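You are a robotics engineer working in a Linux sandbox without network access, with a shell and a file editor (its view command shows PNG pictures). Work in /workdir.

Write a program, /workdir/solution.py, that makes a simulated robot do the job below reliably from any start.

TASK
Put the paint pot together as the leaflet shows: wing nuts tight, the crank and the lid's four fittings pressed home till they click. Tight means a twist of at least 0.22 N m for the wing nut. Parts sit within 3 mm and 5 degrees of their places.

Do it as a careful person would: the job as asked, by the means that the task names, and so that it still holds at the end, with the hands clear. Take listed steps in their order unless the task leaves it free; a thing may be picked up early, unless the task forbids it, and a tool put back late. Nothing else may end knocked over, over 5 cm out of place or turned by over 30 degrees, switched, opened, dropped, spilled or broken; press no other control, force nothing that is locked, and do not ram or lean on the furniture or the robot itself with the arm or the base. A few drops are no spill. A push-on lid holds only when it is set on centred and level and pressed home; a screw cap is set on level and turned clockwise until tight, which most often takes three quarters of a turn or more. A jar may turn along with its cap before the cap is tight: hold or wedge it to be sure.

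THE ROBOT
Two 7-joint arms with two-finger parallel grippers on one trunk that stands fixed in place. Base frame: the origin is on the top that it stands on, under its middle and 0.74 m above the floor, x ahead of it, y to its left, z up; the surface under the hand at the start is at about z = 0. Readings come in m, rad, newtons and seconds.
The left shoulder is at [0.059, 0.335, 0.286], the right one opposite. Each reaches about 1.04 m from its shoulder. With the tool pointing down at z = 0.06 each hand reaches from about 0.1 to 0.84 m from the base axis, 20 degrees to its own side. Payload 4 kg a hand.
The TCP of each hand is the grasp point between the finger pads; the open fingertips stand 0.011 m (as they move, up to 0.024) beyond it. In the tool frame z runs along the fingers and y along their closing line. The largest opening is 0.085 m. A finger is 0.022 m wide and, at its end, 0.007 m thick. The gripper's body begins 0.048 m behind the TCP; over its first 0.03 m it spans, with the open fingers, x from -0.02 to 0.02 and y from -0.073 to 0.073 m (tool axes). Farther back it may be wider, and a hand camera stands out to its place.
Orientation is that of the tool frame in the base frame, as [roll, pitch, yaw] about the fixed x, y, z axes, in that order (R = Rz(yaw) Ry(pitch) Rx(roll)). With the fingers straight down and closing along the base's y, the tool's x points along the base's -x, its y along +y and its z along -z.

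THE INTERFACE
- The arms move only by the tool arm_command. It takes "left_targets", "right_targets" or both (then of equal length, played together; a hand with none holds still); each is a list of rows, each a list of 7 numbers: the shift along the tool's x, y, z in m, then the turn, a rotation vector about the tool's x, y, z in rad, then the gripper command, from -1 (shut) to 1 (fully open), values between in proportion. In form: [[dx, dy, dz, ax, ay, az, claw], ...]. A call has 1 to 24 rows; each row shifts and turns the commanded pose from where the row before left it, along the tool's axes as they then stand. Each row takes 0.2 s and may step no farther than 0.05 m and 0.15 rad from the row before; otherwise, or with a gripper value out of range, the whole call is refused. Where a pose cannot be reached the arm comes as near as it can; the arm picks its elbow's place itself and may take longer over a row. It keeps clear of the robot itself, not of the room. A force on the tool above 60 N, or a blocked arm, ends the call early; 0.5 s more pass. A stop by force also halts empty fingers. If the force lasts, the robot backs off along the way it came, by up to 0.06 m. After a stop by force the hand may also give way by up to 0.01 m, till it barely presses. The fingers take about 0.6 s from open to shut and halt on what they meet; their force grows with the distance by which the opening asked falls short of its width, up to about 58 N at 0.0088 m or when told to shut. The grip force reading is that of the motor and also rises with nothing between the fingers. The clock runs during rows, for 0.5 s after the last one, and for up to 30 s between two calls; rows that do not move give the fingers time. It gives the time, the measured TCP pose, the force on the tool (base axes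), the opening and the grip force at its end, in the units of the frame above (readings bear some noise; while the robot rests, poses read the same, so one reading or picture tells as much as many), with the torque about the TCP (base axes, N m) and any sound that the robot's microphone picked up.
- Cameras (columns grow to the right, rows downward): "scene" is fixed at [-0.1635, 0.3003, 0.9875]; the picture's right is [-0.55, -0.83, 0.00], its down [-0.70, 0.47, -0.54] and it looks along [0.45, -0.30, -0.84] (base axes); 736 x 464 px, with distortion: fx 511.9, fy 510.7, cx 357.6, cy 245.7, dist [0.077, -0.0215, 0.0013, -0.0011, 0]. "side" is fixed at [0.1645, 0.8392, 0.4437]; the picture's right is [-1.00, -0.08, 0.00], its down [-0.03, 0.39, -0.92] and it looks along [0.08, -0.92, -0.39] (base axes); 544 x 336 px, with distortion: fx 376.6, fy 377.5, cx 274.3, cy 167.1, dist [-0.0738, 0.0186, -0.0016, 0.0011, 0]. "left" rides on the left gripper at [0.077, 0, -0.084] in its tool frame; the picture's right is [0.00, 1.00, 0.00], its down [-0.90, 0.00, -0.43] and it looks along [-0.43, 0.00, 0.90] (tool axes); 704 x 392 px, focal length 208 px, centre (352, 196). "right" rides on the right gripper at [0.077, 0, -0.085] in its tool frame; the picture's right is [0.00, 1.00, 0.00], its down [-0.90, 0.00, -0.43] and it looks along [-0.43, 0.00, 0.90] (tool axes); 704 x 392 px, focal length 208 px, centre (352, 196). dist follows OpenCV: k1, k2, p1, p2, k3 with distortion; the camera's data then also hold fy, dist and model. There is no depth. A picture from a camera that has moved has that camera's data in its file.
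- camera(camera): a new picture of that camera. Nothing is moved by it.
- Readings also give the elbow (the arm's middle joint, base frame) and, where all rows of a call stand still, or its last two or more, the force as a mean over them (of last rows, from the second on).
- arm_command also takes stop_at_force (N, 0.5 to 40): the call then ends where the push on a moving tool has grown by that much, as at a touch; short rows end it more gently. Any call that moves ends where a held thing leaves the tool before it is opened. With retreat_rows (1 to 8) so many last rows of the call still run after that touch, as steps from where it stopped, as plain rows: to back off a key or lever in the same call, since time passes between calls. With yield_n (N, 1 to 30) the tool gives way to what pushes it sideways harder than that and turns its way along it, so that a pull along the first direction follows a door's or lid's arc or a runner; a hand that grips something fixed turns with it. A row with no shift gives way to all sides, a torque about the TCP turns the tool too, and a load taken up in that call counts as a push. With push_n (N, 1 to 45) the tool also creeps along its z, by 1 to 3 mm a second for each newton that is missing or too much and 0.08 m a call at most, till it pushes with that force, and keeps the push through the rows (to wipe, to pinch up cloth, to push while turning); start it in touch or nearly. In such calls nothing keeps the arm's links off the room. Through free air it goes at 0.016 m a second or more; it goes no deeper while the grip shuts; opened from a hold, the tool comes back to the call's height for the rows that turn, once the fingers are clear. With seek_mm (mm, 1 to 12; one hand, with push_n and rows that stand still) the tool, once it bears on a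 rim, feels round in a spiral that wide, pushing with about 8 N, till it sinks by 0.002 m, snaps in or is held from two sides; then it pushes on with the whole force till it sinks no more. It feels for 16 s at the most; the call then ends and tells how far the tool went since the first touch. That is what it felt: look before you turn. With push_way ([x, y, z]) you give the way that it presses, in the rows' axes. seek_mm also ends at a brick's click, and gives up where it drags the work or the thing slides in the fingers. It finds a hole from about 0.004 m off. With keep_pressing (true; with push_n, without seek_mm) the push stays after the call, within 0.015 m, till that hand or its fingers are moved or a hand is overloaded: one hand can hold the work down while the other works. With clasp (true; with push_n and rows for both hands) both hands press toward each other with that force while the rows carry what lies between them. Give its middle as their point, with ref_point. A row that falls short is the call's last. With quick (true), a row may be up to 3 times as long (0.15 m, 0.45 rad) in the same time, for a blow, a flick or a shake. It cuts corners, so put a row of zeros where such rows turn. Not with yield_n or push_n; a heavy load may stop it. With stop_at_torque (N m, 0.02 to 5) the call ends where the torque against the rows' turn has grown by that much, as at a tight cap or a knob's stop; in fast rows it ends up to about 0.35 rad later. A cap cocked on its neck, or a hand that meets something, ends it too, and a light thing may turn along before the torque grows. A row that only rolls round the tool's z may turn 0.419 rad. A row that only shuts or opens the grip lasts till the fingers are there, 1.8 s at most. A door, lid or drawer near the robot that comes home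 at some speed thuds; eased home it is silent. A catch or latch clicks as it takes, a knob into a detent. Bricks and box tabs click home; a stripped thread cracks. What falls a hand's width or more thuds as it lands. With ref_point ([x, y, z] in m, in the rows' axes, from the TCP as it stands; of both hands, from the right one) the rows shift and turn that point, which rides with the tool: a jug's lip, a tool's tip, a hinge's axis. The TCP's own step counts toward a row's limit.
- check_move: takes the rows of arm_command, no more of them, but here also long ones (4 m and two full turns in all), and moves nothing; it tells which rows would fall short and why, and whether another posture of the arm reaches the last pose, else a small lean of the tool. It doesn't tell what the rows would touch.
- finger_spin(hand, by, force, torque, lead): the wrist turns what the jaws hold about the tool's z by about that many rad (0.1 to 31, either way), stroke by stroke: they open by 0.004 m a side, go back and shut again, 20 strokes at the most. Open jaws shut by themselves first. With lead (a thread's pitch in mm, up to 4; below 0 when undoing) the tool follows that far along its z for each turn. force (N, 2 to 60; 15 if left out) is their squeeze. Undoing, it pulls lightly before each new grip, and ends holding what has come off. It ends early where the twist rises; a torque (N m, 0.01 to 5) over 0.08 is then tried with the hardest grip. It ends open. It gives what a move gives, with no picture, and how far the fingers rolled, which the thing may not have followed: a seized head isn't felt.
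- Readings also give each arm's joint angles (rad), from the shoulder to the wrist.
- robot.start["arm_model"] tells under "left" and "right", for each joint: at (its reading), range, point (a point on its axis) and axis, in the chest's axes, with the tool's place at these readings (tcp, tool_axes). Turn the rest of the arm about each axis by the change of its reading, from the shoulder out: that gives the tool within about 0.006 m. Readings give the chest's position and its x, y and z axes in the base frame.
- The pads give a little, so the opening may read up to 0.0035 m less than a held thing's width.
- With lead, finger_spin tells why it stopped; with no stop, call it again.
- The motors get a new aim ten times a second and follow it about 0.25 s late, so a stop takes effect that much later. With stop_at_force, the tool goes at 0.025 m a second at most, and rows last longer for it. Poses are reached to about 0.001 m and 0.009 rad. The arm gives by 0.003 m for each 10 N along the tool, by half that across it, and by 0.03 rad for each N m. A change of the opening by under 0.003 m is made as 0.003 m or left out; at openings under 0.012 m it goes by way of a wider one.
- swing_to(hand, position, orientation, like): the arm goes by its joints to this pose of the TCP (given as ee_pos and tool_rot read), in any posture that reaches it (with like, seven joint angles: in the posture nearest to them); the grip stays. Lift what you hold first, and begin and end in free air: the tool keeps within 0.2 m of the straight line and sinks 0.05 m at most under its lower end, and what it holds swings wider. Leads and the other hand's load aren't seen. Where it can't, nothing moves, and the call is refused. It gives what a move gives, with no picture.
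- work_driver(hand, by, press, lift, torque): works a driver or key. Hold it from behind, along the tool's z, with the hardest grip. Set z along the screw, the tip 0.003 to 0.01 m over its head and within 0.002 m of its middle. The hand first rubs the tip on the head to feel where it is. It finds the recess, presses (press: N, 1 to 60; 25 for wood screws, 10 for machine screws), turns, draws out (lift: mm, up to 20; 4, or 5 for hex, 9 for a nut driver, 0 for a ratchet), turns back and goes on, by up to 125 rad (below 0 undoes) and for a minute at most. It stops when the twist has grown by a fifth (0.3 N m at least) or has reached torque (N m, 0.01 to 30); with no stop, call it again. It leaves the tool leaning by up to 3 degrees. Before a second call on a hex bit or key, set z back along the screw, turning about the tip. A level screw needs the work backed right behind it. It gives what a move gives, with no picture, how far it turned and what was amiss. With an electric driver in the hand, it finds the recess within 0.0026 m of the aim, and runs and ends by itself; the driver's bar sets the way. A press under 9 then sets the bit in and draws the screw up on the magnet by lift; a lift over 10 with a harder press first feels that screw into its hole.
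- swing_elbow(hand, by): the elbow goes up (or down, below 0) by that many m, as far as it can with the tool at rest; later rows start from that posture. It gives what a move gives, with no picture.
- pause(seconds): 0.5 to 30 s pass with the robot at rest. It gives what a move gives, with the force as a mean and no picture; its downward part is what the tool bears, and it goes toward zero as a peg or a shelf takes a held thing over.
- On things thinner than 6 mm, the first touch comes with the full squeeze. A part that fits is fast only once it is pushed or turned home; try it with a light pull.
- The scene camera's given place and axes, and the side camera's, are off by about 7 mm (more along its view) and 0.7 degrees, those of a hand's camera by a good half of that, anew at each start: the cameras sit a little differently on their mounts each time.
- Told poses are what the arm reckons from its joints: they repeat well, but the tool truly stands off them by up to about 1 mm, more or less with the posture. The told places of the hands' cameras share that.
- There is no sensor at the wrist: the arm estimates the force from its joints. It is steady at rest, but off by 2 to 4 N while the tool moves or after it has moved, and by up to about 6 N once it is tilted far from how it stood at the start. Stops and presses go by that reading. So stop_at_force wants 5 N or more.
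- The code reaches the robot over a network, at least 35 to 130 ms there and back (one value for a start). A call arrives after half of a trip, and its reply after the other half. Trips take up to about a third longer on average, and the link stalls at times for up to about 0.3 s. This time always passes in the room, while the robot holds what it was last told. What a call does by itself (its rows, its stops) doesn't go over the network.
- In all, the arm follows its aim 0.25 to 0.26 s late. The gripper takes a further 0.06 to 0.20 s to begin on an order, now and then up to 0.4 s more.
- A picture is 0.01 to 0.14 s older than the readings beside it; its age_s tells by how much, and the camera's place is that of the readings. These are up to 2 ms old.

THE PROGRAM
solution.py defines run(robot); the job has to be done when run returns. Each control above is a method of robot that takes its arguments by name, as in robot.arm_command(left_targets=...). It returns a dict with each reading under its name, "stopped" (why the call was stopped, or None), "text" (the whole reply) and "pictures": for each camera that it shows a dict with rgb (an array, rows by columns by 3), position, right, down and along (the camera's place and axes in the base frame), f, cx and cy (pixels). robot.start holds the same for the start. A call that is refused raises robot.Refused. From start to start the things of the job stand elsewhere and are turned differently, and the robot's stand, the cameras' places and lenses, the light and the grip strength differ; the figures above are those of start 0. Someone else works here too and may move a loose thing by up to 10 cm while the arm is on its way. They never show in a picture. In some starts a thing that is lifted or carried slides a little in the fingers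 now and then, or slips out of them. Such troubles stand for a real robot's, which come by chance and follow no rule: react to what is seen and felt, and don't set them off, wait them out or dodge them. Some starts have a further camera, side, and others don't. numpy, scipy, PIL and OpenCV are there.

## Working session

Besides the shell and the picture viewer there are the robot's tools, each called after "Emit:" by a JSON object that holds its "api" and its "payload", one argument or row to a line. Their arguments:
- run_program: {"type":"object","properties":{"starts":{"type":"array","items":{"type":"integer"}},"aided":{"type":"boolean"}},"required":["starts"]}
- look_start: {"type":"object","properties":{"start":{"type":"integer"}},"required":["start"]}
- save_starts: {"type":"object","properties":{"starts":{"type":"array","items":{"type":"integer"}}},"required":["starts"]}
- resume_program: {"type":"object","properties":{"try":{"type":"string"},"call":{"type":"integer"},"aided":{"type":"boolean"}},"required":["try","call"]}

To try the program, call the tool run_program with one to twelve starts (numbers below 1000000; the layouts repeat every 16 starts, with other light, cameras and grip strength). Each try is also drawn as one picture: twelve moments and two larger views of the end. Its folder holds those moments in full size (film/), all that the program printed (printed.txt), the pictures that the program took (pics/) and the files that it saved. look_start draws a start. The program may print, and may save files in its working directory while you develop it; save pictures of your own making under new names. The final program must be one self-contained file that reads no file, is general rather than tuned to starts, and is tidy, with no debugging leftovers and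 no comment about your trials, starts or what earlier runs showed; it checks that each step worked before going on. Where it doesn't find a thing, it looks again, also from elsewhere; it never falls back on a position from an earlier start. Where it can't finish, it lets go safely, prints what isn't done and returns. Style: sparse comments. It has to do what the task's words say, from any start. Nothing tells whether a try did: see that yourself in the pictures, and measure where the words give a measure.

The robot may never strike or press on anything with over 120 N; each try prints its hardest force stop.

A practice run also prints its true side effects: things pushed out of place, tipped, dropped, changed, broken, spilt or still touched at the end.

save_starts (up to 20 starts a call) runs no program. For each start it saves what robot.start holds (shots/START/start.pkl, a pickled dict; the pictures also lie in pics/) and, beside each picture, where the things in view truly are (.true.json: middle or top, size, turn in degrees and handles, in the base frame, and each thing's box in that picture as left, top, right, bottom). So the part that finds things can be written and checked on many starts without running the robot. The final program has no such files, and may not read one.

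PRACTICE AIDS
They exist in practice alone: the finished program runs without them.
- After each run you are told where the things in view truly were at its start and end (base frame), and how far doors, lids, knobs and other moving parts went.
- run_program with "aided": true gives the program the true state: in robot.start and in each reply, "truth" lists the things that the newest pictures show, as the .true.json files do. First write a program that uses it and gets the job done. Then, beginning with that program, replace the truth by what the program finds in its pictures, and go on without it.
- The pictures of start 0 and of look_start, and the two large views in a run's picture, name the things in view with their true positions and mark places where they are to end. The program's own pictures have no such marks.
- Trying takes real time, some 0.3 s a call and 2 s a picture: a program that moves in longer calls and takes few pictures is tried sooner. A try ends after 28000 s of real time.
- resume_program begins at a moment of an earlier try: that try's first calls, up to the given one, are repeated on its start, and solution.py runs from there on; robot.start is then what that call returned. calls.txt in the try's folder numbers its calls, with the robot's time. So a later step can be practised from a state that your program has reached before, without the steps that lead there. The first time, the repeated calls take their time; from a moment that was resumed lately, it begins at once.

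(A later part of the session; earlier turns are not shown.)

```bash
cd /workdir && cat src/c_vision.py
```

```text
# ---------------------------------------------------------------- seeing

TONES = ["red", "blue", "brass", "wood", "black", "hole", "white", "grey", "steel"]
CELL = 0.0025
LAYER = 0.006
PLAIN = 0.53
UNSEEN = [0, 0, 0, -1]
REACHES = 25, 14, 6, 4, 2, 1
FIRM_GRIP = np.array([1.5 * MM, 0.5 * MM, 1.5 * MM, 0.2 * DEG, 0.2 * DEG, 0.2 * DEG])
LOOSE_GRIP = np.array([3 * MM, 0.8 * MM, 3 * MM, 3 * DEG, 7 * DEG, 3 * DEG])


def ramp(value, low, high):
    return np.clip((value - low) / (high - low), 0, 1)


def likeness(rgb, tone, level, tint):
    """How well colours match a tone, from 0 to 1, in a picture of this brightness and blueness."""
    r, g, b = rgb[..., 0], rgb[..., 1], rgb[..., 2]
    scale = np.maximum(np.maximum(r, g), b) + 15
    yellow = (2 * g - r - b) / scale
    if tone == "red":
        return ramp((r - np.maximum(g, b)) / scale, 0.2, 0.55)
    if tone == "blue":
        return ramp((b - np.maximum(r, g)) / scale, 0.12, 0.45)
    if tone == "brass":
        return ramp((r - b) / scale, 0.1, 0.45) * ramp(yellow, 0.06, 0.22)
    if tone == "wood":
        return ramp((r - b) / scale, 0.2, 0.45) * ramp(np.abs(yellow), 0.3, 0.15)
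    if tone == "black":
        return ramp((b - g) / scale - tint, 0.02, 0.11) * ramp(np.log(scale / level), 0.7, 0.2) * ramp(b - g, 55, 35)
    if tone == "hole":
        return ramp(np.log(scale / level), 0.9, 0)
    return ramp(np.log((np.minimum(np.minimum(r, g), b) + 15) / level), -0.3, min(np.log(250 / level), 0.9))


class Picture:
    def __init__(self, arm, shot, spheres):
        self.arm, self.rgb = arm, shot["rgb"]
        self.told = np.eye(4)
        self.told[:3] = np.transpose([shot[key] for key in ("right", "down", "along", "position")])
        self.lens = np.array([[shot["f"], 0, shot["cx"]], [0, shot["f"], shot["cy"]], [0, 0, 1]])
        self.nudge = np.zeros(6)
        sample = self.rgb[:230:4, 100:-100:4].reshape(-1, 3) + 15.0
        self.light = min(np.median(sample.max(1)), 150), np.quantile((sample[:, 2] - sample[:, 1]) / sample.max(1), 0.6)
        centres, radii = spheres
        ahead = apply(inv(self.told), centres)
        keep = (norm(ahead, axis=1) > radii + 0.012) & (ahead[:, 2] > -radii) & (radii > 0)
        self.spheres = centres[keep], radii[keep] + 0.0012

    @property
    def pose(self):
        return self.told @ screw(self.arm.mount + self.nudge)

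    def project(self, points):
        local = apply(inv(self.pose), points)
        return local @ self.lens[:2].T / np.maximum(local[:, 2:], 0.001), local

    def sees(self, points, bodies):
        pixels, local = self.project(points)
        seen = (local[:, 2] > 0.02) & (pixels > 3).all(1) & (pixels < np.array(self.rgb.shape[1::-1]) - 4).all(1)
        eye = self.pose[:3, 3]
        seen[seen] = ~in_line_of_sight(*self.spheres, eye, points[seen]).any(1)
        seen[seen] = ~hidden(bodies, eye, points[seen])
        return seen

    def colours(self, pixels):
        return cv2.remap(self.rgb, pixels.astype(np.float32), None, cv2.INTER_LINEAR).astype(np.float32)


@lru_cache(maxsize=None)
def edges_of(body):
    """Every edge of a body, with the planes of the faces to its left and right."""
    table = []
    for piece in body.pieces + body.marks:
        if piece.tone is None:
            continue
        low, high = piece.corners.reshape(2, -1, 3)
        normals = piece.normals @ piece.frame[:3, :3].T
        *sides, top, bottom = np.c_[normals, -piece.offsets - normals @ piece.frame[:3, 3]]
        crisp = piece.tone == "steel" or piece.reach > 0.025 or (piece.tone == "white" and piece.bore > 0)
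        tone = TONES.index(piece.tone)
        if piece.tone == "brass" and not piece.round:
            sides = [UNSEEN] * len(sides)
        for k in range(len(low)):
            table += [(high[k - 1], high[k], top, sides[k - 1], crisp, tone),
                      (low[k], low[k - 1], bottom, sides[k - 1], crisp, tone),
                      (low[k], high[k], sides[k - 1], sides[k], False, tone)]
        for face, height in ((top, piece.half), (bottom, -piece.half)) if piece.bore else ():
            angles = circle(len(low) if piece.round else 24) * -np.sign(height)
            rim = apply(piece.frame, np.c_[piece.bore * np.cos(angles), piece.bore * np.sin(angles), 0 * angles + height])
            for a, b in zip(np.roll(rim, 1, 0), rim):
                inward = rim.mean(0) - (a + b) / 2
                table.append((a, b, face, np.r_[inward, -inward @ a] if piece.lowest else UNSEEN, True, tone))
    return [np.array(column) for column in zip(*table)]


def outline(body, picture, others):
    """Points on the edges that show in a picture, their outward normals there, and their tones."""
    starts, ends, left, right, crisp, tones = edges_of(body)
    eye = inv(body.pose) @ picture.pose[:, 3]
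    left, right = left @ eye > 0, right @ eye > 0
    sign = np.where(crisp & left, 1, 1 * left - right)
    starts, ends, tones, sign = (column[sign != 0] for column in (starts, ends, tones, sign))
    (first, near), (last, far) = (picture.project(apply(body.pose, p)) for p in (starts, ends))
    lengths = norm(last - first, axis=1) * (np.minimum(near[:, 2], far[:, 2]) > 0.03) + 1e-9
    total = np.cumsum(lengths)
    places = np.arange(0.7, total[-1], max(1.4, total[-1] / 500))
    k = np.searchsorted(total, places)
    points = ends[k] + (starts - ends)[k] * ((total[k] - places) / lengths[k])[:, None]
    normals = (last - first)[k, ::-1] * [-1, 1] * (sign / lengths)[k, None]
    seen = picture.sees(apply(body.pose, points), [body] + [other for other in others if other is not body])
    return points[seen], normals[seen], tones[k][seen], seen.mean() if len(seen) else 0.0


def match_edges(body, picture, others, reach):
    """Where the picture has the edges of a body, looking about reach mm to either side."""
    points, normals, tones, share = outline(body, picture, others)
    if len(points) < 8:
        return None
    pixels, local = picture.project(apply(body.pose, points))
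    reach = max(2, round(reach * MM * picture.lens[0, 0] / np.median(local[:, 2])))
    steps = np.arange(-reach - 2, reach + 2.1, 0.5)
    colours = picture.colours(pixels[:, None] + normals[:, None] * steps[:, None])
    like = np.zeros(colours.shape[:2])
    for tone in np.unique(tones):
        like[tones == tone] = likeness(colours[tones == tone], TONES[tone], *picture.light)
    inner, outer = colours[:, 2:-6], colours[:, 6:-2]
    contrast = norm(inner - outer, axis=2) / np.sqrt(inner.max(2) + outer.max(2) + 40) / 4
    steps = steps[4:-4]
    drop = np.maximum(like[:, :-8] - like[:, 8:], 0)
    response = contrast * (0.25 + drop)
    rows = np.arange(len(points))
    peak = np.clip((response * np.exp(-0.3 * (steps / reach) ** 2)).argmax(1), 1, len(steps) - 2)
    before, at, after = (response[rows, peak + k] for k in (-1, 0, 1))
    offsets = steps[peak] + 0.5 * np.clip((after - before) / (4 * at - 2 * before - 2 * after + 1e-6), -1, 1)
    strength = np.minimum(at / 0.5, 1) * (at > 0.95 * np.maximum(before, after))
    return SimpleNamespace(body=body, picture=picture, points=points, normals=normals, share=share, tones=tones,
                           found=pixels + normals * offsets[:, None], strength=strength, offsets=offsets, reach=reach,
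                           likeness=like[rows, peak + 1])


def agreement(body, pictures, others):
    """How well the pictures bear out a body's pose, and the most that one of them shows of it."""
    matches = list(filter(None, (match_edges(body, picture, others, 0) for picture in pictures)))
    if not matches:
        return 0.0, 0.0
    strength, offsets, tones, like = (np.concatenate([getattr(m, key) for m in matches])
                                      for key in ("strength", "offsets", "tones", "likeness"))
    score = (np.sqrt(strength) * np.exp(-0.3 * offsets ** 2)).mean()
    for tone in range(TONES.index("black")):
        if (tones == tone).mean() > 0.1:
            score *= 0.5 + 0.5 * ramp(like[tones == tone].mean(), 0, 0.3)
    return score, max(m.share for m in matches)


def slack(place, height=None, tip=None, turn=None):
    """How far a pose may be off: mm, mm, degrees, degrees."""
    height, tip = height or place, tip or 2 * place
    return np.array([place * MM, place * MM, height * MM, tip * DEG, tip * DEG, (turn or tip) * DEG])


def hinged(body, pivot, play):
    """The firmness of a body's pose, given the play that it has in the axes of a pivot."""
    lever = block_diag(pivot[:3, :3].T, pivot[:3, :3].T)
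    lever[:3, 3:] = lever[:3, :3] @ np.cross(np.eye(3), pivot[:3, 3] - body.centre()).T
    return lever.T @ np.diag(play ** -2.0) @ lever


def fit(slacks, pictures, others, reaches=(5, 3, 2, 1, 1), drift=slack(0.5, tip=0.08), anchored=True, mounts=False):
    """Moves bodies till their edges lie on those in the pictures.

    The cameras may drift a little from their told places, but not the last if anchored. With mounts,
    the way that each camera sits on its hand is found as well.
    """
    slacks = dict(slacks)
    slacks.update({picture: drift for picture in pictures[:len(pictures) - anchored]})
    if mounts:
        slacks.update({picture.arm: slack(4, tip=0.5) for picture in pictures})
    slot = {thing: slice(6 * k, 6 * k + 6) for k, thing in enumerate(slacks)}
    firmness = block_diag(*(play if play.ndim > 1 else np.diag(play ** -2.0) for play in slacks.values()))
    moved = np.zeros(len(firmness))
    bodies = [thing for thing in slacks if isinstance(thing, Body)]
    for picture in pictures:
        picture.nudge = np.zeros(6)
    for reach in reaches:
        matches = [match_edges(body, picture, others, reach) for body, picture in product(bodies, pictures)]
        for _ in range(2):
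            system, pull = firmness.copy(), firmness @ moved
            for match in filter(None, matches):
                picture, body = match.picture, match.body
                points = apply(body.pose, match.points)
                pixels, local = picture.project(points)
                misses = ((pixels - match.found) * match.normals).sum(1)
                slope = np.c_[match.normals, -(match.normals * local[:, :2]).sum(1) / local[:, 2]]
                slope *= picture.lens[0, 0] / local[:, 2:]
                world = slope @ picture.pose[:3, :3].T
                rates = np.zeros((len(points), len(moved)))
                rates[:, slot[body]] = np.c_[world, np.cross(points - body.centre(), world)]
                for thing in slot.keys() & {picture, picture.arm}:
                    rates[:, slot[thing]] = -np.c_[slope, np.cross(local, slope)]
                weights = match.strength / (1 + (misses * 3 / match.reach) ** 2) ** 2 * (2 / match.reach) ** 2
                system += rates.T @ (rates * weights[:, None])
                pull += rates.T @ (weights * misses)
            step = -np.linalg.solve(system, pull)
            moved += step
            for thing, where in slot.items():
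                if isinstance(thing, Body):
                    thing.pose = shift(thing.centre()) @ screw(step[where]) @ shift(-thing.centre()) @ thing.pose
                elif isinstance(thing, Picture):
                    thing.nudge = moved[where].copy()
                else:
                    thing.mount = thing.mount + step[where]


@lru_cache(maxsize=None)
def pattern(body, rest):
    """The body from above as it rests: for each tone, points that have it and points just outside."""
    pose = body.rests[rest]
    shown = [piece for piece in body.pieces + body.marks if piece.tone]
    corners = apply(pose, np.vstack([piece.corners for piece in shown]))
    step = 0.0015 if body.reach < 0.1 else 0.003
    xs, ys = (np.arange(corners[:, k].min() - 0.009, corners[:, k].max() + 0.009, step) for k in (X, Y))
    ground = np.stack(np.meshgrid(xs, ys, 0.0), -1).reshape(-1, 3)
    heights, tones = np.zeros(len(ground)), np.full(len(ground), "", object)
    for piece in shown:
        span = apply(pose, piece.corners)
        near = np.flatnonzero((np.abs(ground - span.mean(0)) < np.ptp(span, axis=0))[:, :2].all(1))
        for height in np.arange(span[:, 2].max(), span[:, 2].min() - 0.0001, -0.002):
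            near = near[heights[near] < height + 0.0001]
            inside = near[piece.distance(apply(inv(pose), ground[near] + height * UP)) < 0.0002]
            heights[inside], tones[inside] = height, "grey" if piece.tone in ("white", "steel") else piece.tone
    groups = []
    for tone in sorted(set(tones) - {""}):
        own = np.where(tones == tone, heights, -1).reshape(len(ys), len(xs))
        close, wide = (cv2.dilate(own, cv2.getStructuringElement(cv2.MORPH_ELLIPSE, (size, size))).ravel()
                       for size in (3, 2 * round(0.0075 / step) + 1))
        picks = [np.flatnonzero(tones == tone), np.flatnonzero((close < 0) & (wide >= 0))]
        if len(picks[0]) >= 12:
            picks = [np.random.default_rng(0).permutation(pick)[:40] for pick in picks]
            groups.append((tone, *(ground[pick] + np.outer(z[pick], UP) for pick, z in zip(picks, (heights, wide)))))
    return groups


class Search:
    """Lays pictures onto level planes over an area and slides the patterns of bodies across them."""

    def __init__(self, pictures, low, high, screens):
        self.pictures, self.low = pictures, np.array(low)
        self.shape = tuple(((np.array(high) - low) / CELL).astype(int))
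        self.tones, self.layer = lru_cache(maxsize=5)(self.tones), lru_cache(maxsize=60)(self.layer)
        self.grounds, self.free = [], []
        for picture in pictures:
            height, width = picture.rgb.shape[:2]
            pixels = np.stack(np.meshgrid(np.arange(1.5, width, 4), np.arange(1.5, height, 4), 1.0), -1)
            rays = pixels.reshape(-1, 3) @ (picture.pose[:3, :3] @ inv(picture.lens)).T
            eye = picture.pose[:3, 3]
            self.grounds.append(eye + rays * ((eye[2] - BOARD_TOP - 0.003) / np.maximum(-rays[:, 2:], 0.05)))
            self.free.append(~in_line_of_sight(*picture.spheres, eye, self.grounds[-1]).any(1) & (rays[:, 2] < -0.1))
        self.leave_out(screens)

    def leave_out(self, bodies):
        """Blanks the pixels that these bodies account for."""
        self.masks = []
        for picture, ground, free in zip(self.pictures, self.grounds, self.free):
            free[free] = ~hidden(bodies, picture.pose[:3, 3], ground[free])
            mask = cv2.resize(255 * free.reshape(len(picture.rgb) // 4, -1).astype(np.uint8), picture.rgb.shape[1::-1])
            self.masks.append(255 * (mask > 215).astype(np.uint8))
        self.layer.cache_clear()

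    def tones(self, tone):
        return [(255 * likeness(p.rgb.astype(np.float32), tone, *p.light)).astype(np.uint8) for p in self.pictures]

    def layer(self, tone, level):
        grid = np.array([[0, CELL, self.low[0]], [CELL, 0, self.low[1]], [0, 0, level * LAYER], [0, 0, 1]])
        images = map(np.minimum, self.tones(tone), self.masks) if tone else self.masks
        total = np.zeros(self.shape, np.float32)
        for picture, image in zip(self.pictures, images):
            if picture.pose[2, 3] > level * LAYER + 0.03:
                total += cv2.warpPerspective(image, picture.lens @ (inv(picture.pose) @ grid)[:3], self.shape[::-1],
                                             flags=cv2.INTER_LINEAR | cv2.WARP_INVERSE_MAP)
        return total / (self.layer(None, level) + 60) if tone else total

    def mean_at(self, tone, points):
        total = np.zeros(self.shape, np.float32)
        for i, j, level in np.round(points / [CELL, CELL, LAYER]).astype(int).tolist():
            total[max(-i, 0):max(self.shape[0] - i, 0), max(-j, 0):max(self.shape[1] - j, 0)] += self.layer(tone, level)[
                max(i, 0):max(self.shape[0] + i, 0), max(j, 0):max(self.shape[1] + j, 0)]
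        return total / len(points)

    def guesses(self, body, rest, floor, turns=None):
        """Likely poses of a body in one of its rests, with their scores, the best first."""
        if turns is None:
            upright = body.round and abs(body.rests[rest][2, 2]) > 0.99
            turns = circle(1 if upright else int(np.clip(body.reach * 900, 20, 60)))
        best, best_turn = np.zeros(self.shape, np.float32), np.zeros(self.shape)
        for turn in turns:
            place, score = rise(floor) @ spin(Z, turn), 1.0
            for tone, inside, outside in pattern(body, rest):
                score *= 0.1 + np.maximum(self.mean_at(tone, apply(place, inside))
                                          - self.mean_at(tone, apply(place, outside)), 0)
            best_turn[score > best] = turn
            best = np.maximum(best, score)
        best **= 1 / len(pattern(body, rest))
        peaks = np.argwhere((best == cv2.dilate(best, np.ones((7, 7)))) & (best > 0.18))
        return [(best[i, j], shift([*(self.low + [i * CELL, j * CELL]), floor])
                 @ spin(Z, best_turn[i, j]) @ body.rests[rest])
                for i, j in sorted(peaks.tolist(), key=lambda peak: -best[tuple(peak)])[:15]]


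def candidates(part, search, known, floors, earlier, tries):
    """Fitted poses of a part with their merits, starting from earlier poses and from new guesses."""
    found = []
    for rest in [None, *range(len(part.rests))]:
        guesses = [(0.3, pose) for pose in earlier if rest is None]
        for floor in () if rest is None else floors:
            guesses += [(score, pose) for score, pose in search.guesses(part, rest, floor)
                        if -0.007 < distances(known, apply(pose, part.skin)).min() < 0.011][:tries]
        for score, part.pose in guesses:
            fit({part: slack(150 * part.reach, 2, 0.2 / part.reach, 15)}, search.pictures, known, REACHES[-4 - 2 * (part.kind == "liner"):])
            match, share = agreement(part, search.pictures, known)
            if share > 0.25 and -0.005 < distances(known, apply(part.pose, part.skin)).min() < 0.012:
                found.append(SimpleNamespace(merit=match + 0.3 * score, match=match, pose=part.pose, kind=part.kind, score=score, rest=rest))
        if part.reach > 0.06 and any(option.match > PLAIN + 0.05 for option in found):
            break
    return found


def identify(parts, search, known, floors):
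    """Gives each of the parts the pose that the pictures bear out best, or None."""
    options = []
    for kind in dict.fromkeys(part.kind for part in parts):
        alike = [part for part in parts if part.kind == kind]
        earlier = [part.pose for part in alike if part.pose is not None]
        options += candidates(alike[0], search, known, floors, earlier, 1 + len(alike) + 3 * (kind in ("liner", "crank")))
    left, settled = list(parts), []
    for option in sorted(options, key=lambda option: -option.merit):
        for part in [part for part in left if part.kind == option.kind and option.match > 0.35][:1]:
            if distances(settled, apply(option.pose, part.skin)).min() > -0.002 and all(
                    norm(other.centre() - part.centre(option.pose)) > 0.01 for other in settled):
                part.pose = option.pose
                part.option = option  #DEBUG
                settled.append(part)
                left.remove(part)
    for part in left:
        part.pose = None
    return options  #DEBUG


def polish(part, pictures, others, random):
    """Refits a part from poses round its own and keeps the best; returns how well that agrees."""
    small = part.reach < 0.06
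    best, score = part.pose, -1.0
    for attempt in range(60 if small else 8):
        if attempt >= (10 if small else 2) and score > PLAIN + 0.15:
            break
        scale = min(attempt, 1) if attempt < 10 else 1 + attempt % 4
        nudge = random.normal(size=6) * slack(2, 2.5, 0.25 / part.reach) * np.repeat([scale ** 0.5, scale], 3)
        part.pose = shift(part.centre(best)) @ screw(nudge) @ shift(-part.centre(best)) @ best
        fit({part: slack(4, tip=0.2 / part.reach)}, pictures, others, (4, 2, 1, 1))
        match, share = agreement(part, pictures, others)
        if attempt == 0 or (match > score + 0.015 and share > 0.3):
            best, score = part.pose, match
    part.pose = best
    if part.kind == "coupler" and end_for_end(part, pictures, others):
        part.pose = best @ rise(2 * part.middle[2]) @ spin(X, np.pi)
    fit({part: slack(2, tip=0.1 / part.reach)}, pictures, others, (2, 1, 1))
    return agreement(part, pictures, others)[0]


def fit_between_pads(part, pads, pictures, others, random):
    """Refits a held part, which counts as not having turned unless the pictures clearly show that it has."""
    before = part.pose
    fit({part: hinged(part, pads, FIRM_GRIP)}, pictures, others, (3, 2, 1, 1))
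    best, score = part.pose, agreement(part, pictures, others)[0] + 0.05
    for attempt in range(40):
        if attempt > 3 and score > PLAIN + 0.15 - 0.003 * attempt:
            break
        part.pose = pads @ screw(random.normal(size=6) * LOOSE_GRIP * (attempt / 8) ** 0.5) @ inv(pads) @ before
        fit({part: hinged(part, pads, LOOSE_GRIP)}, pictures, others, REACHES[-4 - (part.reach > 0.06):])
        fit({part: hinged(part, pads, LOOSE_GRIP)}, pictures, others, (1, 1))
        slide = unscrew(inv(pads) @ part.pose @ inv(before) @ pads)
        axis = pads[:3, :3].T @ before[:3, 2]
        slide[3:] -= axis * (axis @ slide[3:]) * part.round
        match = agreement(part, pictures, others)[0] - 0.1 * norm(slide[3:]) - 15 * norm(slide[:3])
        if match > score and (np.abs(slide) < 5 * LOOSE_GRIP).all():
            best, score = part.pose, match
    part.pose = best


def end_for_end(coupler, pictures, others):
    """Whether the end taken for the coupler's stem is in truth its thicker top."""
    excess, weight = np.zeros(2), np.full(2, 0.1)
    for match in filter(None, (match_edges(coupler, picture, others, 2.5) for picture in pictures)):
        pixel = norm(match.picture.pose[:3, 3] - coupler.centre()) / match.picture.lens[0, 0]
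        shares = (np.abs(match.points[:, 2] - [[0.006], [0.036]]) < 0.0045) * match.strength
        excess += shares @ match.offsets * pixel
        weight += shares.sum(1)
    stem, top = excess / weight
    log("ends %.2f" % ((stem - top) / MM))  #DEBUG
    return stem - top > 0.8 * MM


def lay_down(part, pictures, others, floors):
    """Puts a part into the nearest of its rests, if the pictures allow that."""
    free, match = part.pose, agreement(part, pictures, others)[0]
    tip = min((lean(rest) - lean(free) for rest in part.rests), key=abs)
    axis = np.cross(UP, free[:3, 2])
    pose = shift(part.centre()) @ screw(np.r_[0, 0, 0, axis * tip / (norm(axis) + 1e-9)]) @ shift(-part.centre()) @ free
    drop = min(np.array(floors) - apply(pose, part.corners)[:, 2].min(), key=abs)
    if abs(tip) < 0.3 and abs(drop) < 0.004:
        part.pose = rise(drop) @ pose
        fit({part: slack(2, 0.1, 0.1, 5)}, pictures, others, (2, 1, 1), drift=slack(0.7, tip=0.1), anchored=False)
        if agreement(part, pictures, others)[0] < match - 0.05:
            part.pose = free


def best_turn(body, pose, turns, pictures, others):
    """The pose, turned about its own z, that suits the pictures best."""
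    scores = []
    for body.pose in pose @ spin(Z, turns):
        scores.append(agreement(body, pictures, others)[0])
    log("turn", body.name, "%.0f" % np.degrees(turns[np.argmax(scores)]), "max %.2f median %.2f" % (max(scores), np.median(scores)))  #DEBUG
    return pose @ spin(Z, turns[np.argmax(scores)])
```

```bash
cd /workdir && cat src/d_arm.py src/d_plan.py
```

```text
# ---------------------------------------------------------------- the arms

LINKS = 0.4208, 0.3143, 0.3095
LIMITS = np.array([3.05, 2.2, 3.05, 2.53, 3.05, 2.04, 3.05])
SWIVELS = np.repeat([0, 15, -15, 30, -30, 50, -50, 70, -70], 2) * DEG
WRIST_SIDES = np.tile([1, -1], len(SWIVELS) // 2)
WIDEST = 0.0853
LENS = shift([0.077, 0, -0.0845]) @ spin(Y, -25.5 * DEG)


def fingertip(gap):
    """How far the fingertips stand beyond the TCP."""
    return np.sqrt(0.0575 ** 2 - (gap / 2 - 0.0057) ** 2) - 0.033


@lru_cache(maxsize=None)
def hand_spheres(gap_mm):
    """The hand, with camera and wrist, as centres and radii in the tool frame."""
    inner, tip = gap_mm / 2, fingertip(gap_mm * MM) / MM
    knuckle = inner + 25.5, tip - 51
    finger = [(x, inner + 3.75, tip - z, 3.75) for x in (-7.2, -2.4, 2.4, 7.2)
              for z in range(4, 35, 5)]
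    finger += [(x, inner + y, tip, 0) for x in (-11, 11) for y in (0, 7.5)]
    for start, end, xs, radius in (((inner + 8, tip - 34), knuckle, (-6, 6), 7.5),
                                   (knuckle, (62, -63.5 - 0.28 * gap_mm), (-6, 6), 8),
                                   ((inner + 7.5, tip - 44.5), (13, -77.5), (-13, 0, 13), 6.5)):
        finger += [(x, y, z, radius) for x in xs for y, z in np.linspace(start, end, 4)]
    rest = [(0, y, -81, 20) for y in (-25, 0, 25)]
    rest += [(26 * np.cos(a), 26 * np.sin(a), -90, 13) for a in circle(8)]
    rest += [(0, 0, -112, 40), (0, 0, -135, 40), (-46, 0, -92, 18), (-46, 0, -112, 18)]
    rest += [(82, 0, -94, 23), (55, 0, -100, 15)] + [(68, y, -160, 25) for y in (-28, 0, 28)]
    rest += [(0, 0, z, 52) for z in (-175, -210, -245, -280)]
    spheres = np.vstack([finger, np.array(finger) * [1, -1, 1, 1], rest]) * MM
    return spheres[:, :3], spheres[:, 3]


def tip_room(bodies, tools, gap, thickness=0.0):
    half = gap / 2 + thickness
    corners = np.array(list(product((-0.011, 0.011), (-half, half), [fingertip(gap)])))
    return distances(bodies, apply(tools, corners), limit=0.005).min(-1)


def hand_room(bodies, tools, gap, limit=0.05):
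    centres, radii = hand_spheres(round(gap / MM))
    return distances(bodies, apply(tools, centres), radii, limit).min(-1)


class Arm:
    def __init__(self, cell, name):
        self.cell, self.name = cell, name
        self.side = 1 if name == "left" else -1
        self.signs = np.array([-1, 1, 1, 1, 1, 1, 1] if name == "left" else [1, 1, -1, 1, -1, 1, -1])
        self.shoulder = np.array([0.06, 0.33 * self.side, 0.286])
        self.aim, self.claw = self.tool, 1.0
        self.load = self.grip = self.width = self.origin = None
        self.troubles = 0
        self.mount = np.zeros(6)
        resting = shift([0.38, 0.36 * self.side, 0.33]) @ spin(Z, self.side * np.pi / 2) @ DOWN
        self.home = self.solve(resting[None])[0, 0]
        self.at_home = self.as_body(self.home, resting)

    @property
    def other(self):
        return self.cell.arms[self.side > 0]

    def reading(self, what):
        return np.array(self.cell.state[f"{self.name}_{what}"])

    @property
    def joints(self):
        return self.reading("joint angles") * self.signs

    @property
    def gap(self):
        return float(self.reading("finger_gap"))

    @property
    def tool(self):
        pose = shift(self.reading("ee_pos"))
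        pose[:3, :3] = Rotation.from_euler("xyz", self.reading("tool_rot")).as_matrix()
        return pose

    def forward(self, joints):
        """Elbow, wrist and tool pose."""
        q = np.moveaxis(joints, -1, 0)
        elbow = shift(self.shoulder) @ spin(Z, q[0]) @ spin(Y, q[1]) @ rise(LINKS[0])
        wrist = elbow @ spin(Z, q[2]) @ spin(Y, q[3]) @ rise(LINKS[1])
        tool = wrist @ spin(Z, q[4]) @ spin(Y, q[5]) @ spin(Z, q[6] + np.pi) @ rise(LINKS[2])
        return elbow[..., :3, 3], wrist[..., :3, 3], tool

    def solve(self, tools):
        """Joint angles for each elbow swivel and wrist side (first axis) and each tool pose."""
        wrist = tools[:, :3, 3] - LINKS[2] * tools[:, :3, 2] - self.shoulder
        span = norm(wrist, axis=1)[:, None]
        along = wrist / span
        upward = UP - along * along[:, 2:]
        upward /= norm(upward, axis=1)[:, None]
        foot = np.minimum((LINKS[0] ** 2 - LINKS[1] ** 2 + span ** 2) / (2 * span), LINKS[0])
        swivel = SWIVELS[:, None, None]
        elbow = foot * along + np.sqrt(LINKS[0] ** 2 - foot ** 2) * (
            np.cos(swivel) * upward + np.sin(swivel) * np.cross(along, upward))
        side = np.where((elbow * wrist)[..., :2].sum(-1) < 0, -1, 1)
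        q1 = np.arctan2(side * elbow[..., 1], side * elbow[..., 0])
        q2 = side * np.arctan2(np.hypot(elbow[..., 0], elbow[..., 1]), elbow[..., 2])
        upper = spin(Z, q1) @ spin(Y, q2)
        fore = ((wrist - elbow)[..., None, :] @ upper[..., :3, :3])[..., 0, :]
        q3 = np.arctan2(fore[..., 1], fore[..., 0])
        q4 = np.arctan2(np.hypot(fore[..., 0], fore[..., 1]), fore[..., 2])
        left = np.swapaxes(upper @ spin(Z, q3) @ spin(Y, q4), -1, -2)[..., :3, :3] @ tools[:, :3, :3]
        side = WRIST_SIDES[:, None]
        q5 = np.arctan2(side * left[..., 1, 2], side * left[..., 0, 2])
        q6 = side * np.arccos(np.clip(left[..., 2, 2], -1, 1))
        q7 = np.arctan2(-side * left[..., 2, 1], side * left[..., 2, 0])
        joints = np.stack([q1, q2, q3, q4, q5, q6, q7], -1)
        joints[:, span[:, 0] > LINKS[0] + LINKS[1] - 0.015] = 9
        return joints

    def as_body(self, joints, tool):
        elbow, wrist, _ = self.forward(joints)
        hand = [box(None, *spans, frame=tool) for spans in (
            ((-13, 13), (-55, 55), (-40, 25)), ((-65, 45), (-75, 75), (-135, -35)), ((40, 105), (-55, 55), (-190, -70)))]
        return Body(self.name, [rod(self.shoulder, elbow + 0.15 * (elbow - self.shoulder), 0.07),
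                                rod(elbow, wrist + 0.2 * (wrist - elbow), 0.065),
                                rod(wrist, tool[:3, 3] - 0.1 * tool[:3, 2], 0.055), *hand], np.eye(4))

    def obstacles(self, without=(), now=False):
        """What this arm must keep off. An idle other arm counts as gone home, unless asked as of now."""
        other = self.other
        limb = other.as_body(other.joints, other.tool) if now or other.load else other.at_home
        return self.cell.known([self.load, *without]) + [limb]

    def spheres(self):
        """Centres and radii that stand in for the arm in pictures."""
        elbow, wrist, _ = self.forward(self.joints)
        centres, radii = hand_spheres(round(self.gap / MM))
        links = np.vstack([np.linspace(self.shoulder, elbow, 8), np.linspace(elbow, wrist, 7)])
        return np.vstack([apply(self.tool, centres), links]), np.r_[radii, np.full(len(links), 0.055)]

    def picture(self):
        shot = self.cell.robot.camera(camera=self.name)["pictures"][self.name]
        return Picture(self, shot, [np.concatenate(both) for both in zip(self.spheres(), self.other.spheres())])

    def link_room(self, bodies, joints):
        elbow, wrist, tool = self.forward(joints)
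        upper = np.linspace(0.45 * self.shoulder + 0.55 * elbow, elbow, 3, axis=-2)
        fore = np.linspace(elbow, wrist, 5, axis=-2)[..., 1:, :]
        hand = apply(tool, np.array([[0, 0, -0.02], [0.03, 0, -0.1], [0.02, 0, -0.18]]))
        folded = norm(upper[..., None, :] - hand[..., None, :, :], axis=-1).min((-1, -2)) - 0.15
        return np.minimum(distances(bodies, np.concatenate([upper, fore], -2), 0.066).min(-1), folded)

    def posture(self, paths, costs=0.0, haste=0.15, avoid=()):
        """Picks the tool path, and the posture at its start, that the arm follows most easily."""
        paths = np.asarray(paths)
        joints = self.solve(paths.reshape(-1, 4, 4)).reshape(len(SWIVELS), *paths.shape[:2], 7)
        spare = (LIMITS - np.abs(joints)).min((2, 3))
        jumps = np.abs(np.diff(joints, axis=2)).max((2, 3), initial=0)
        cost = (costs + (np.abs(SWIVELS) + 0.3 * (WRIST_SIDES < 0))[:, None]
                + 3 * np.maximum(0.5 - spare, 0) + 4 * np.maximum(0.45 - np.abs(joints[..., 5]).min(2), 0)
                + 0.15 * np.abs(joints[..., 4]).max(2) + haste * np.abs(joints[:, :, 0] - self.joints).max(2))
        usable = np.argwhere((spare > 0.12) & (jumps < 0.7))
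        usable = usable[np.argsort(cost[tuple(usable.T)])]
        bodies = self.obstacles() + list(avoid)
        for first in range(0, len(usable), 30):
            batch = usable[first:first + 30]
            room = self.link_room(bodies, joints[tuple(batch.T)]).min(1)
            for option, index in batch[room > 0.02][:1]:
                return SimpleNamespace(arm=self, cost=cost[option, index], index=index,
                                       joints=joints[option, index, 0], path=paths[index])
        return None

    def room(self, bodies, joints):
        model_error = self.tool[:3, 3] - self.forward(self.joints)[2][:3, 3]
        nearness = np.exp(-norm(joints - self.joints, axis=1))
        tools = shift(np.outer(nearness, model_error)) @ self.forward(joints)[2]
        room = np.minimum(self.link_room(bodies, joints), hand_room(bodies, tools, self.gap))
        if self.load:
            room = np.minimum(room, distances(bodies, apply(tools @ self.grip, self.load.skin)).min(-1))
        return room

    def route(self, goal):
        """Postures that lead to the goal, in swings that touch nothing."""
        start, bodies = self.joints, self.obstacles(now=True)
        ends = self.forward(np.array([start, goal]))[2]
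        end_room = self.room(bodies, np.array([start, goal]))

        @lru_cache(maxsize=None)
        def toll(a, b):
            span = np.abs(np.subtract(b, a))
            joints = np.linspace(a, b, int(span @ [40, 40, 30, 30, 20, 20, 8]) + 2)
            track = self.forward(joints)[2][:, :3, 3]
            if (norm(track - np.linspace(track[0], track[-1], len(track)), axis=1).max() > 0.17
                    or track[:, 2].min() < min(track[0, 2], track[-1, 2]) - 0.04):
                return np.inf
            near_ends = end_room - 0.002 + 0.1 * norm(track[:, None] - ends[:, :3, 3], axis=2)
            room = self.room(bodies, joints)
            spare = room[room < near_ends.min(1)].min(initial=0.03)
            return 300 * (0.03 - spare) if spare > 0.01 else np.inf

        def length(via):
            return np.abs(np.diff([start, *via, goal], axis=0)).max(1).sum() + 0.3 * len(via)

        if end_room[1] < 0.003:
            return None
        lifted = []
        for joints, tool in zip((start, goal), ends):
            options = self.solve(rise([0.04, 0.1, 0.18, 0.26]) @ tool)
            nearest = np.abs(options - joints).sum(2).argmin(0)
            lifted.append([q for q in options[nearest, range(4)] if (np.abs(q) < LIMITS - 0.05).all()])
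        vias = [[]] + [[q] for q in lifted[0] + lifted[1]] + [list(pair) for pair in product(*lifted)]
        for _ in range(2):
            best, least = None, np.inf
            for via in sorted(vias, key=length):
                cost, stops = length(via), [tuple(q) for q in (start, *via, goal)]
                for leg in zip(stops, stops[1:]):
                    cost += toll(*leg) if cost < least else 0
                if cost < least:
                    best, least = via + [goal], cost
            if best:
                return best
            middles = (start + goal) / 2 + self.cell.random.normal(size=(60, 7)) * 0.4
            middles = middles[(np.abs(middles) < LIMITS - 0.1).all(1) & (middles[:, 3] > 0.3)]
            vias = [via for middle in middles[self.room(bodies, middles) > 0.045]
                    for via in ([middle], lifted[0][1:2] + [middle] + lifted[1][1:2])]
        return None

    def order(self, control, aim=None, **arguments):
        """Gives the robot an order that ends at an aim; tells why it stopped early, if it did."""
        self.cell.state = getattr(self.cell.robot, control)(**arguments)
        self.aim = self.tool if aim is None or self.cell.state["stopped"] else aim
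        return self.cell.state["stopped"]

    def rest(self, seconds=0.5):
        self.order("pause", self.aim, seconds=seconds)

    def check_load(self):
        if self.load and self.gap < 0.4 * self.width:
            part, self.load = self.load, None
            part.pose, part.last = None, self.tool[:3, 3]
            raise Setback(f"the {part.name} slipped out of the fingers")

    def halted(self, why):
        self.rest(1.0)
        self.check_load()
        self.cell.doubt = True
        raise Setback(f"the {self.name} arm was halted: {why}")

    def swing(self, goal):
        """Goes through free air to a posture."""
        for _ in range(3):
            route = self.route(goal)
            try:
                for joints in route or ():
                    tool = self.forward(joints)[2]
                    stopped = self.order(
                        "swing_to", tool, hand=self.name, position=tool[:3, 3].tolist(),
                        orientation=Rotation.from_matrix(tool[:3, :3]).as_euler("xyz").tolist(),
                        like=(joints * self.signs).tolist())
                    if stopped:
                        self.halted(stopped)
                if route:
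                    return
            except self.cell.robot.Refused as refusal:  #DEBUG
                log("REFUSED", refusal)  #DEBUG
            except self.cell.robot.Refused:
                pass
            self.ease_off()
        raise Setback(f"no free way for the {self.name} arm")

    def ease_off(self):
        """Draws the hand a little way off, to where it has most room."""
        ways = [UP, -self.tool[:3, 2], [0, self.side, 0.5], [1, 0, 0.5], [-1, 0, 0.5]]
        paths = shift(np.multiply.outer(ways, [0.01, 0.025, 0.04]).swapaxes(1, 2)) @ self.tool
        room = hand_room(self.obstacles(now=True), paths, self.gap, 0.08).sum(1)
        self.line(paths[room.argmax(), -1], stop_at_force=12)

    def park(self):
        if np.abs(self.joints - self.home).max() > 0.15:
            self.swing(self.home)

    def travel(self, posture):
        if not self.other.load:
            self.other.park()
        self.swing(posture.joints)

    def rows(self, rows, **options):
        for first in range(0, len(rows), 24):
            batch = [[*map(float, row), self.claw] for row in rows[first:first + 24]]
            aim = reduce(np.matmul, map(screw, rows[first:first + 24]), self.aim)
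            stopped = self.order("arm_command", aim, **{f"{self.name}_targets": batch}, **options)
            if stopped:
                return stopped
        return None

    def line(self, goal, step=0.03, **options):
        whole = unscrew(inv(self.aim) @ goal)
        path = between(self.aim, goal, int(max(norm(whole[:3]) / step, norm(whole[3:]) / 0.12)) + 2)
        return self.rows([unscrew(inv(a) @ b) for a, b in zip(path, path[1:])], **options)

    def settle(self, goal, **options):
        for _ in range(3):
            stopped = self.line(goal, **options)
            miss = unscrew(inv(self.tool) @ goal)
            if stopped or norm(miss[:3]) > 0.01:
                self.halted(stopped or "it fell short")
            if norm(miss[:3]) < 0.0013 and norm(miss[3:]) < 0.014:
                break
            self.aim = self.tool

    def open_to(self, gap):
        self.claw = float(np.clip(2 * gap / WIDEST - 1, -1, 1))
        self.rows([np.zeros(6)])


# ---------------------------------------------------------------- choosing grasps

PAD_SPOTS = np.array(list(product((0, 3, -3, 5.5, -5.5, 7.5, -7.5), (13, 10, 7, 5, 3.5, 2.2))))
STEEPEST = 62 * DEG


def tilt(tools):
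    return np.arccos(np.clip(-tools[..., 2, 2], -1, 1))


def grasps_at(part, frame, width, spread, pitch, target, arm):
    """The best places on the pads for a hold, each with an opening and a way in."""
    others = arm.obstacles([part])
    sideways, depth = PAD_SPOTS.T
    grasps = frame @ shift(np.c_[-sideways, 0 * depth, depth] * MM - fingertip(width) * UP)
    margin = np.minimum(11 - np.abs(sideways) - abs(spread * np.cos(pitch)),
                        depth - abs(spread * np.sin(pitch)))
    floor = tip_room(others, part.pose @ grasps, width)
    seated = tip_room(others, rise(target.early) @ target.seats[::3, None] @ grasps, width, 0.01).max(0)
    costs = 4 / np.maximum(margin, 0.1) + np.abs(sideways) / 60 + 0.5 / depth + 0.2 * (floor < 0.001)
    fit = np.flatnonzero((margin > 1) & (floor > -0.0005) & (seated > 0.0005))
    fit = fit[np.argsort(costs[fit])][:12]
    if not len(fit):
        return []
    tools = part.pose @ grasps[fit]
    options = []
    ways = [UP, -tools[0, :3, 2]]
    if tilt(tools[0]) < 0.2 or distances(others, apply(shift(0.01 * ways[1]) @ part.pose, part.skin)).min() < 0:
        ways.pop()
    for (detour, way), side in product(enumerate(ways), (0.008, 0.004)):
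        opening = width + 2 * side
        paths = shift(np.outer([0.085, 0.06, 0.04, 0.02, 0.007, 0], way)) @ tools[:, None]
        room = hand_room(others, paths, opening, 0.007)
        own = hand_room([part], paths[:, 3:], opening, 0.002).min(1)
        spare = room[:, :-1].min(1)
        cost = costs[fit] + 200 * np.maximum(0.006 - spare, 0) + 60 * (0.008 - side) + 0.3 * detour
        for k in np.flatnonzero((room[:, -1] > -0.0005) & (own > 0.001) & (spare > 0.0025)):
            options.append(SimpleNamespace(cost=cost[k], grasp=grasps[fit[k]], width=width, opening=opening,
                                           path=paths[k, [0, 2, 5]], touch=floor[fit[k]] < 0.001))
        if options and spare.max() > 0.005:
            break
    return sorted(options, key=lambda option: option.cost)[:3]


def release_at(part, grasp, width, target, arm):
    """The best way to set a held part on one of the target's seats."""
    paths = rise(np.linspace(target.hover, target.early, 4)) @ (target.seats @ grasp)[:, None]
    costs = np.zeros(len(paths)) + target.costs
    free = np.flatnonzero((np.abs(arm.solve(paths[:, -1])) < LIMITS - 0.12).all(2).any(0))
    others = arm.obstacles([part])
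    for gap in (width + 0.006, width):
        if not len(free):
            return None
        room = hand_room(others, np.concatenate([paths[free], rise(0.005) @ paths[free, -1:]], 1), gap, 0.007)
        spare = np.delete(room, 3, 1).min(1)
        costs[free] += 100 * np.maximum(0.006 - spare, 0)
        free = free[(room[:, 3] > 0.0005) & (spare > 0.0025)]
    posture = arm.posture(paths[free], costs[free]) if len(free) else None
    if posture:
        posture.seat = target.seats[free[posture.index]]
    return posture


def plan_move(cell, part, target, enough=0.0):
    """An arm and a grasp that take the part from where it is to the target, or None."""
    pitches = circle(24)
    frames = np.concatenate([frame @ spin(Y, pitches) for frame, _, _ in part.holds])
    taken, put = part.pose @ frames, target.seats[0] @ frames
    skew = np.abs(taken[:, 2, 1])
    costs = 0.9 * (tilt(taken) ** 2 + tilt(put) ** 2) + 5 * skew + 0.1 * cell.random.random(len(frames))
    usable = np.flatnonzero((tilt(taken) < STEEPEST) & (tilt(put) < STEEPEST + 0.3) & (skew < 0.45))
    best = None
    for arm in sorted(cell.arms, key=lambda arm: norm(arm.shoulder - part.centre())) if len(usable) else ():
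        reached = (np.abs(arm.solve(taken[usable] @ rise(-0.01))) < LIMITS - 0.1).all(2).any(0)
        for tried, k in enumerate(sorted(usable[reached], key=costs.__getitem__)[:200]):
            if best and best.cost < max(costs[k] + 1.2 + 0.04 * tried, enough):
                break
            for option in grasps_at(part, frames[k], *part.holds[k // 24][1:], pitches[k % 24], target, arm):
                option.cost += costs[k]
                pick = None if best and option.cost + 0.4 > best.cost else arm.posture([option.path])
                if pick is None:
                    break
                place = release_at(part, option.grasp, option.width, target, arm)
                if place:
                    option.cost += pick.cost + place.cost
                    if best is None or option.cost < best.cost:
                        best = SimpleNamespace(**vars(option), arm=arm, pick=pick, place=place)
                    break
    return best
```

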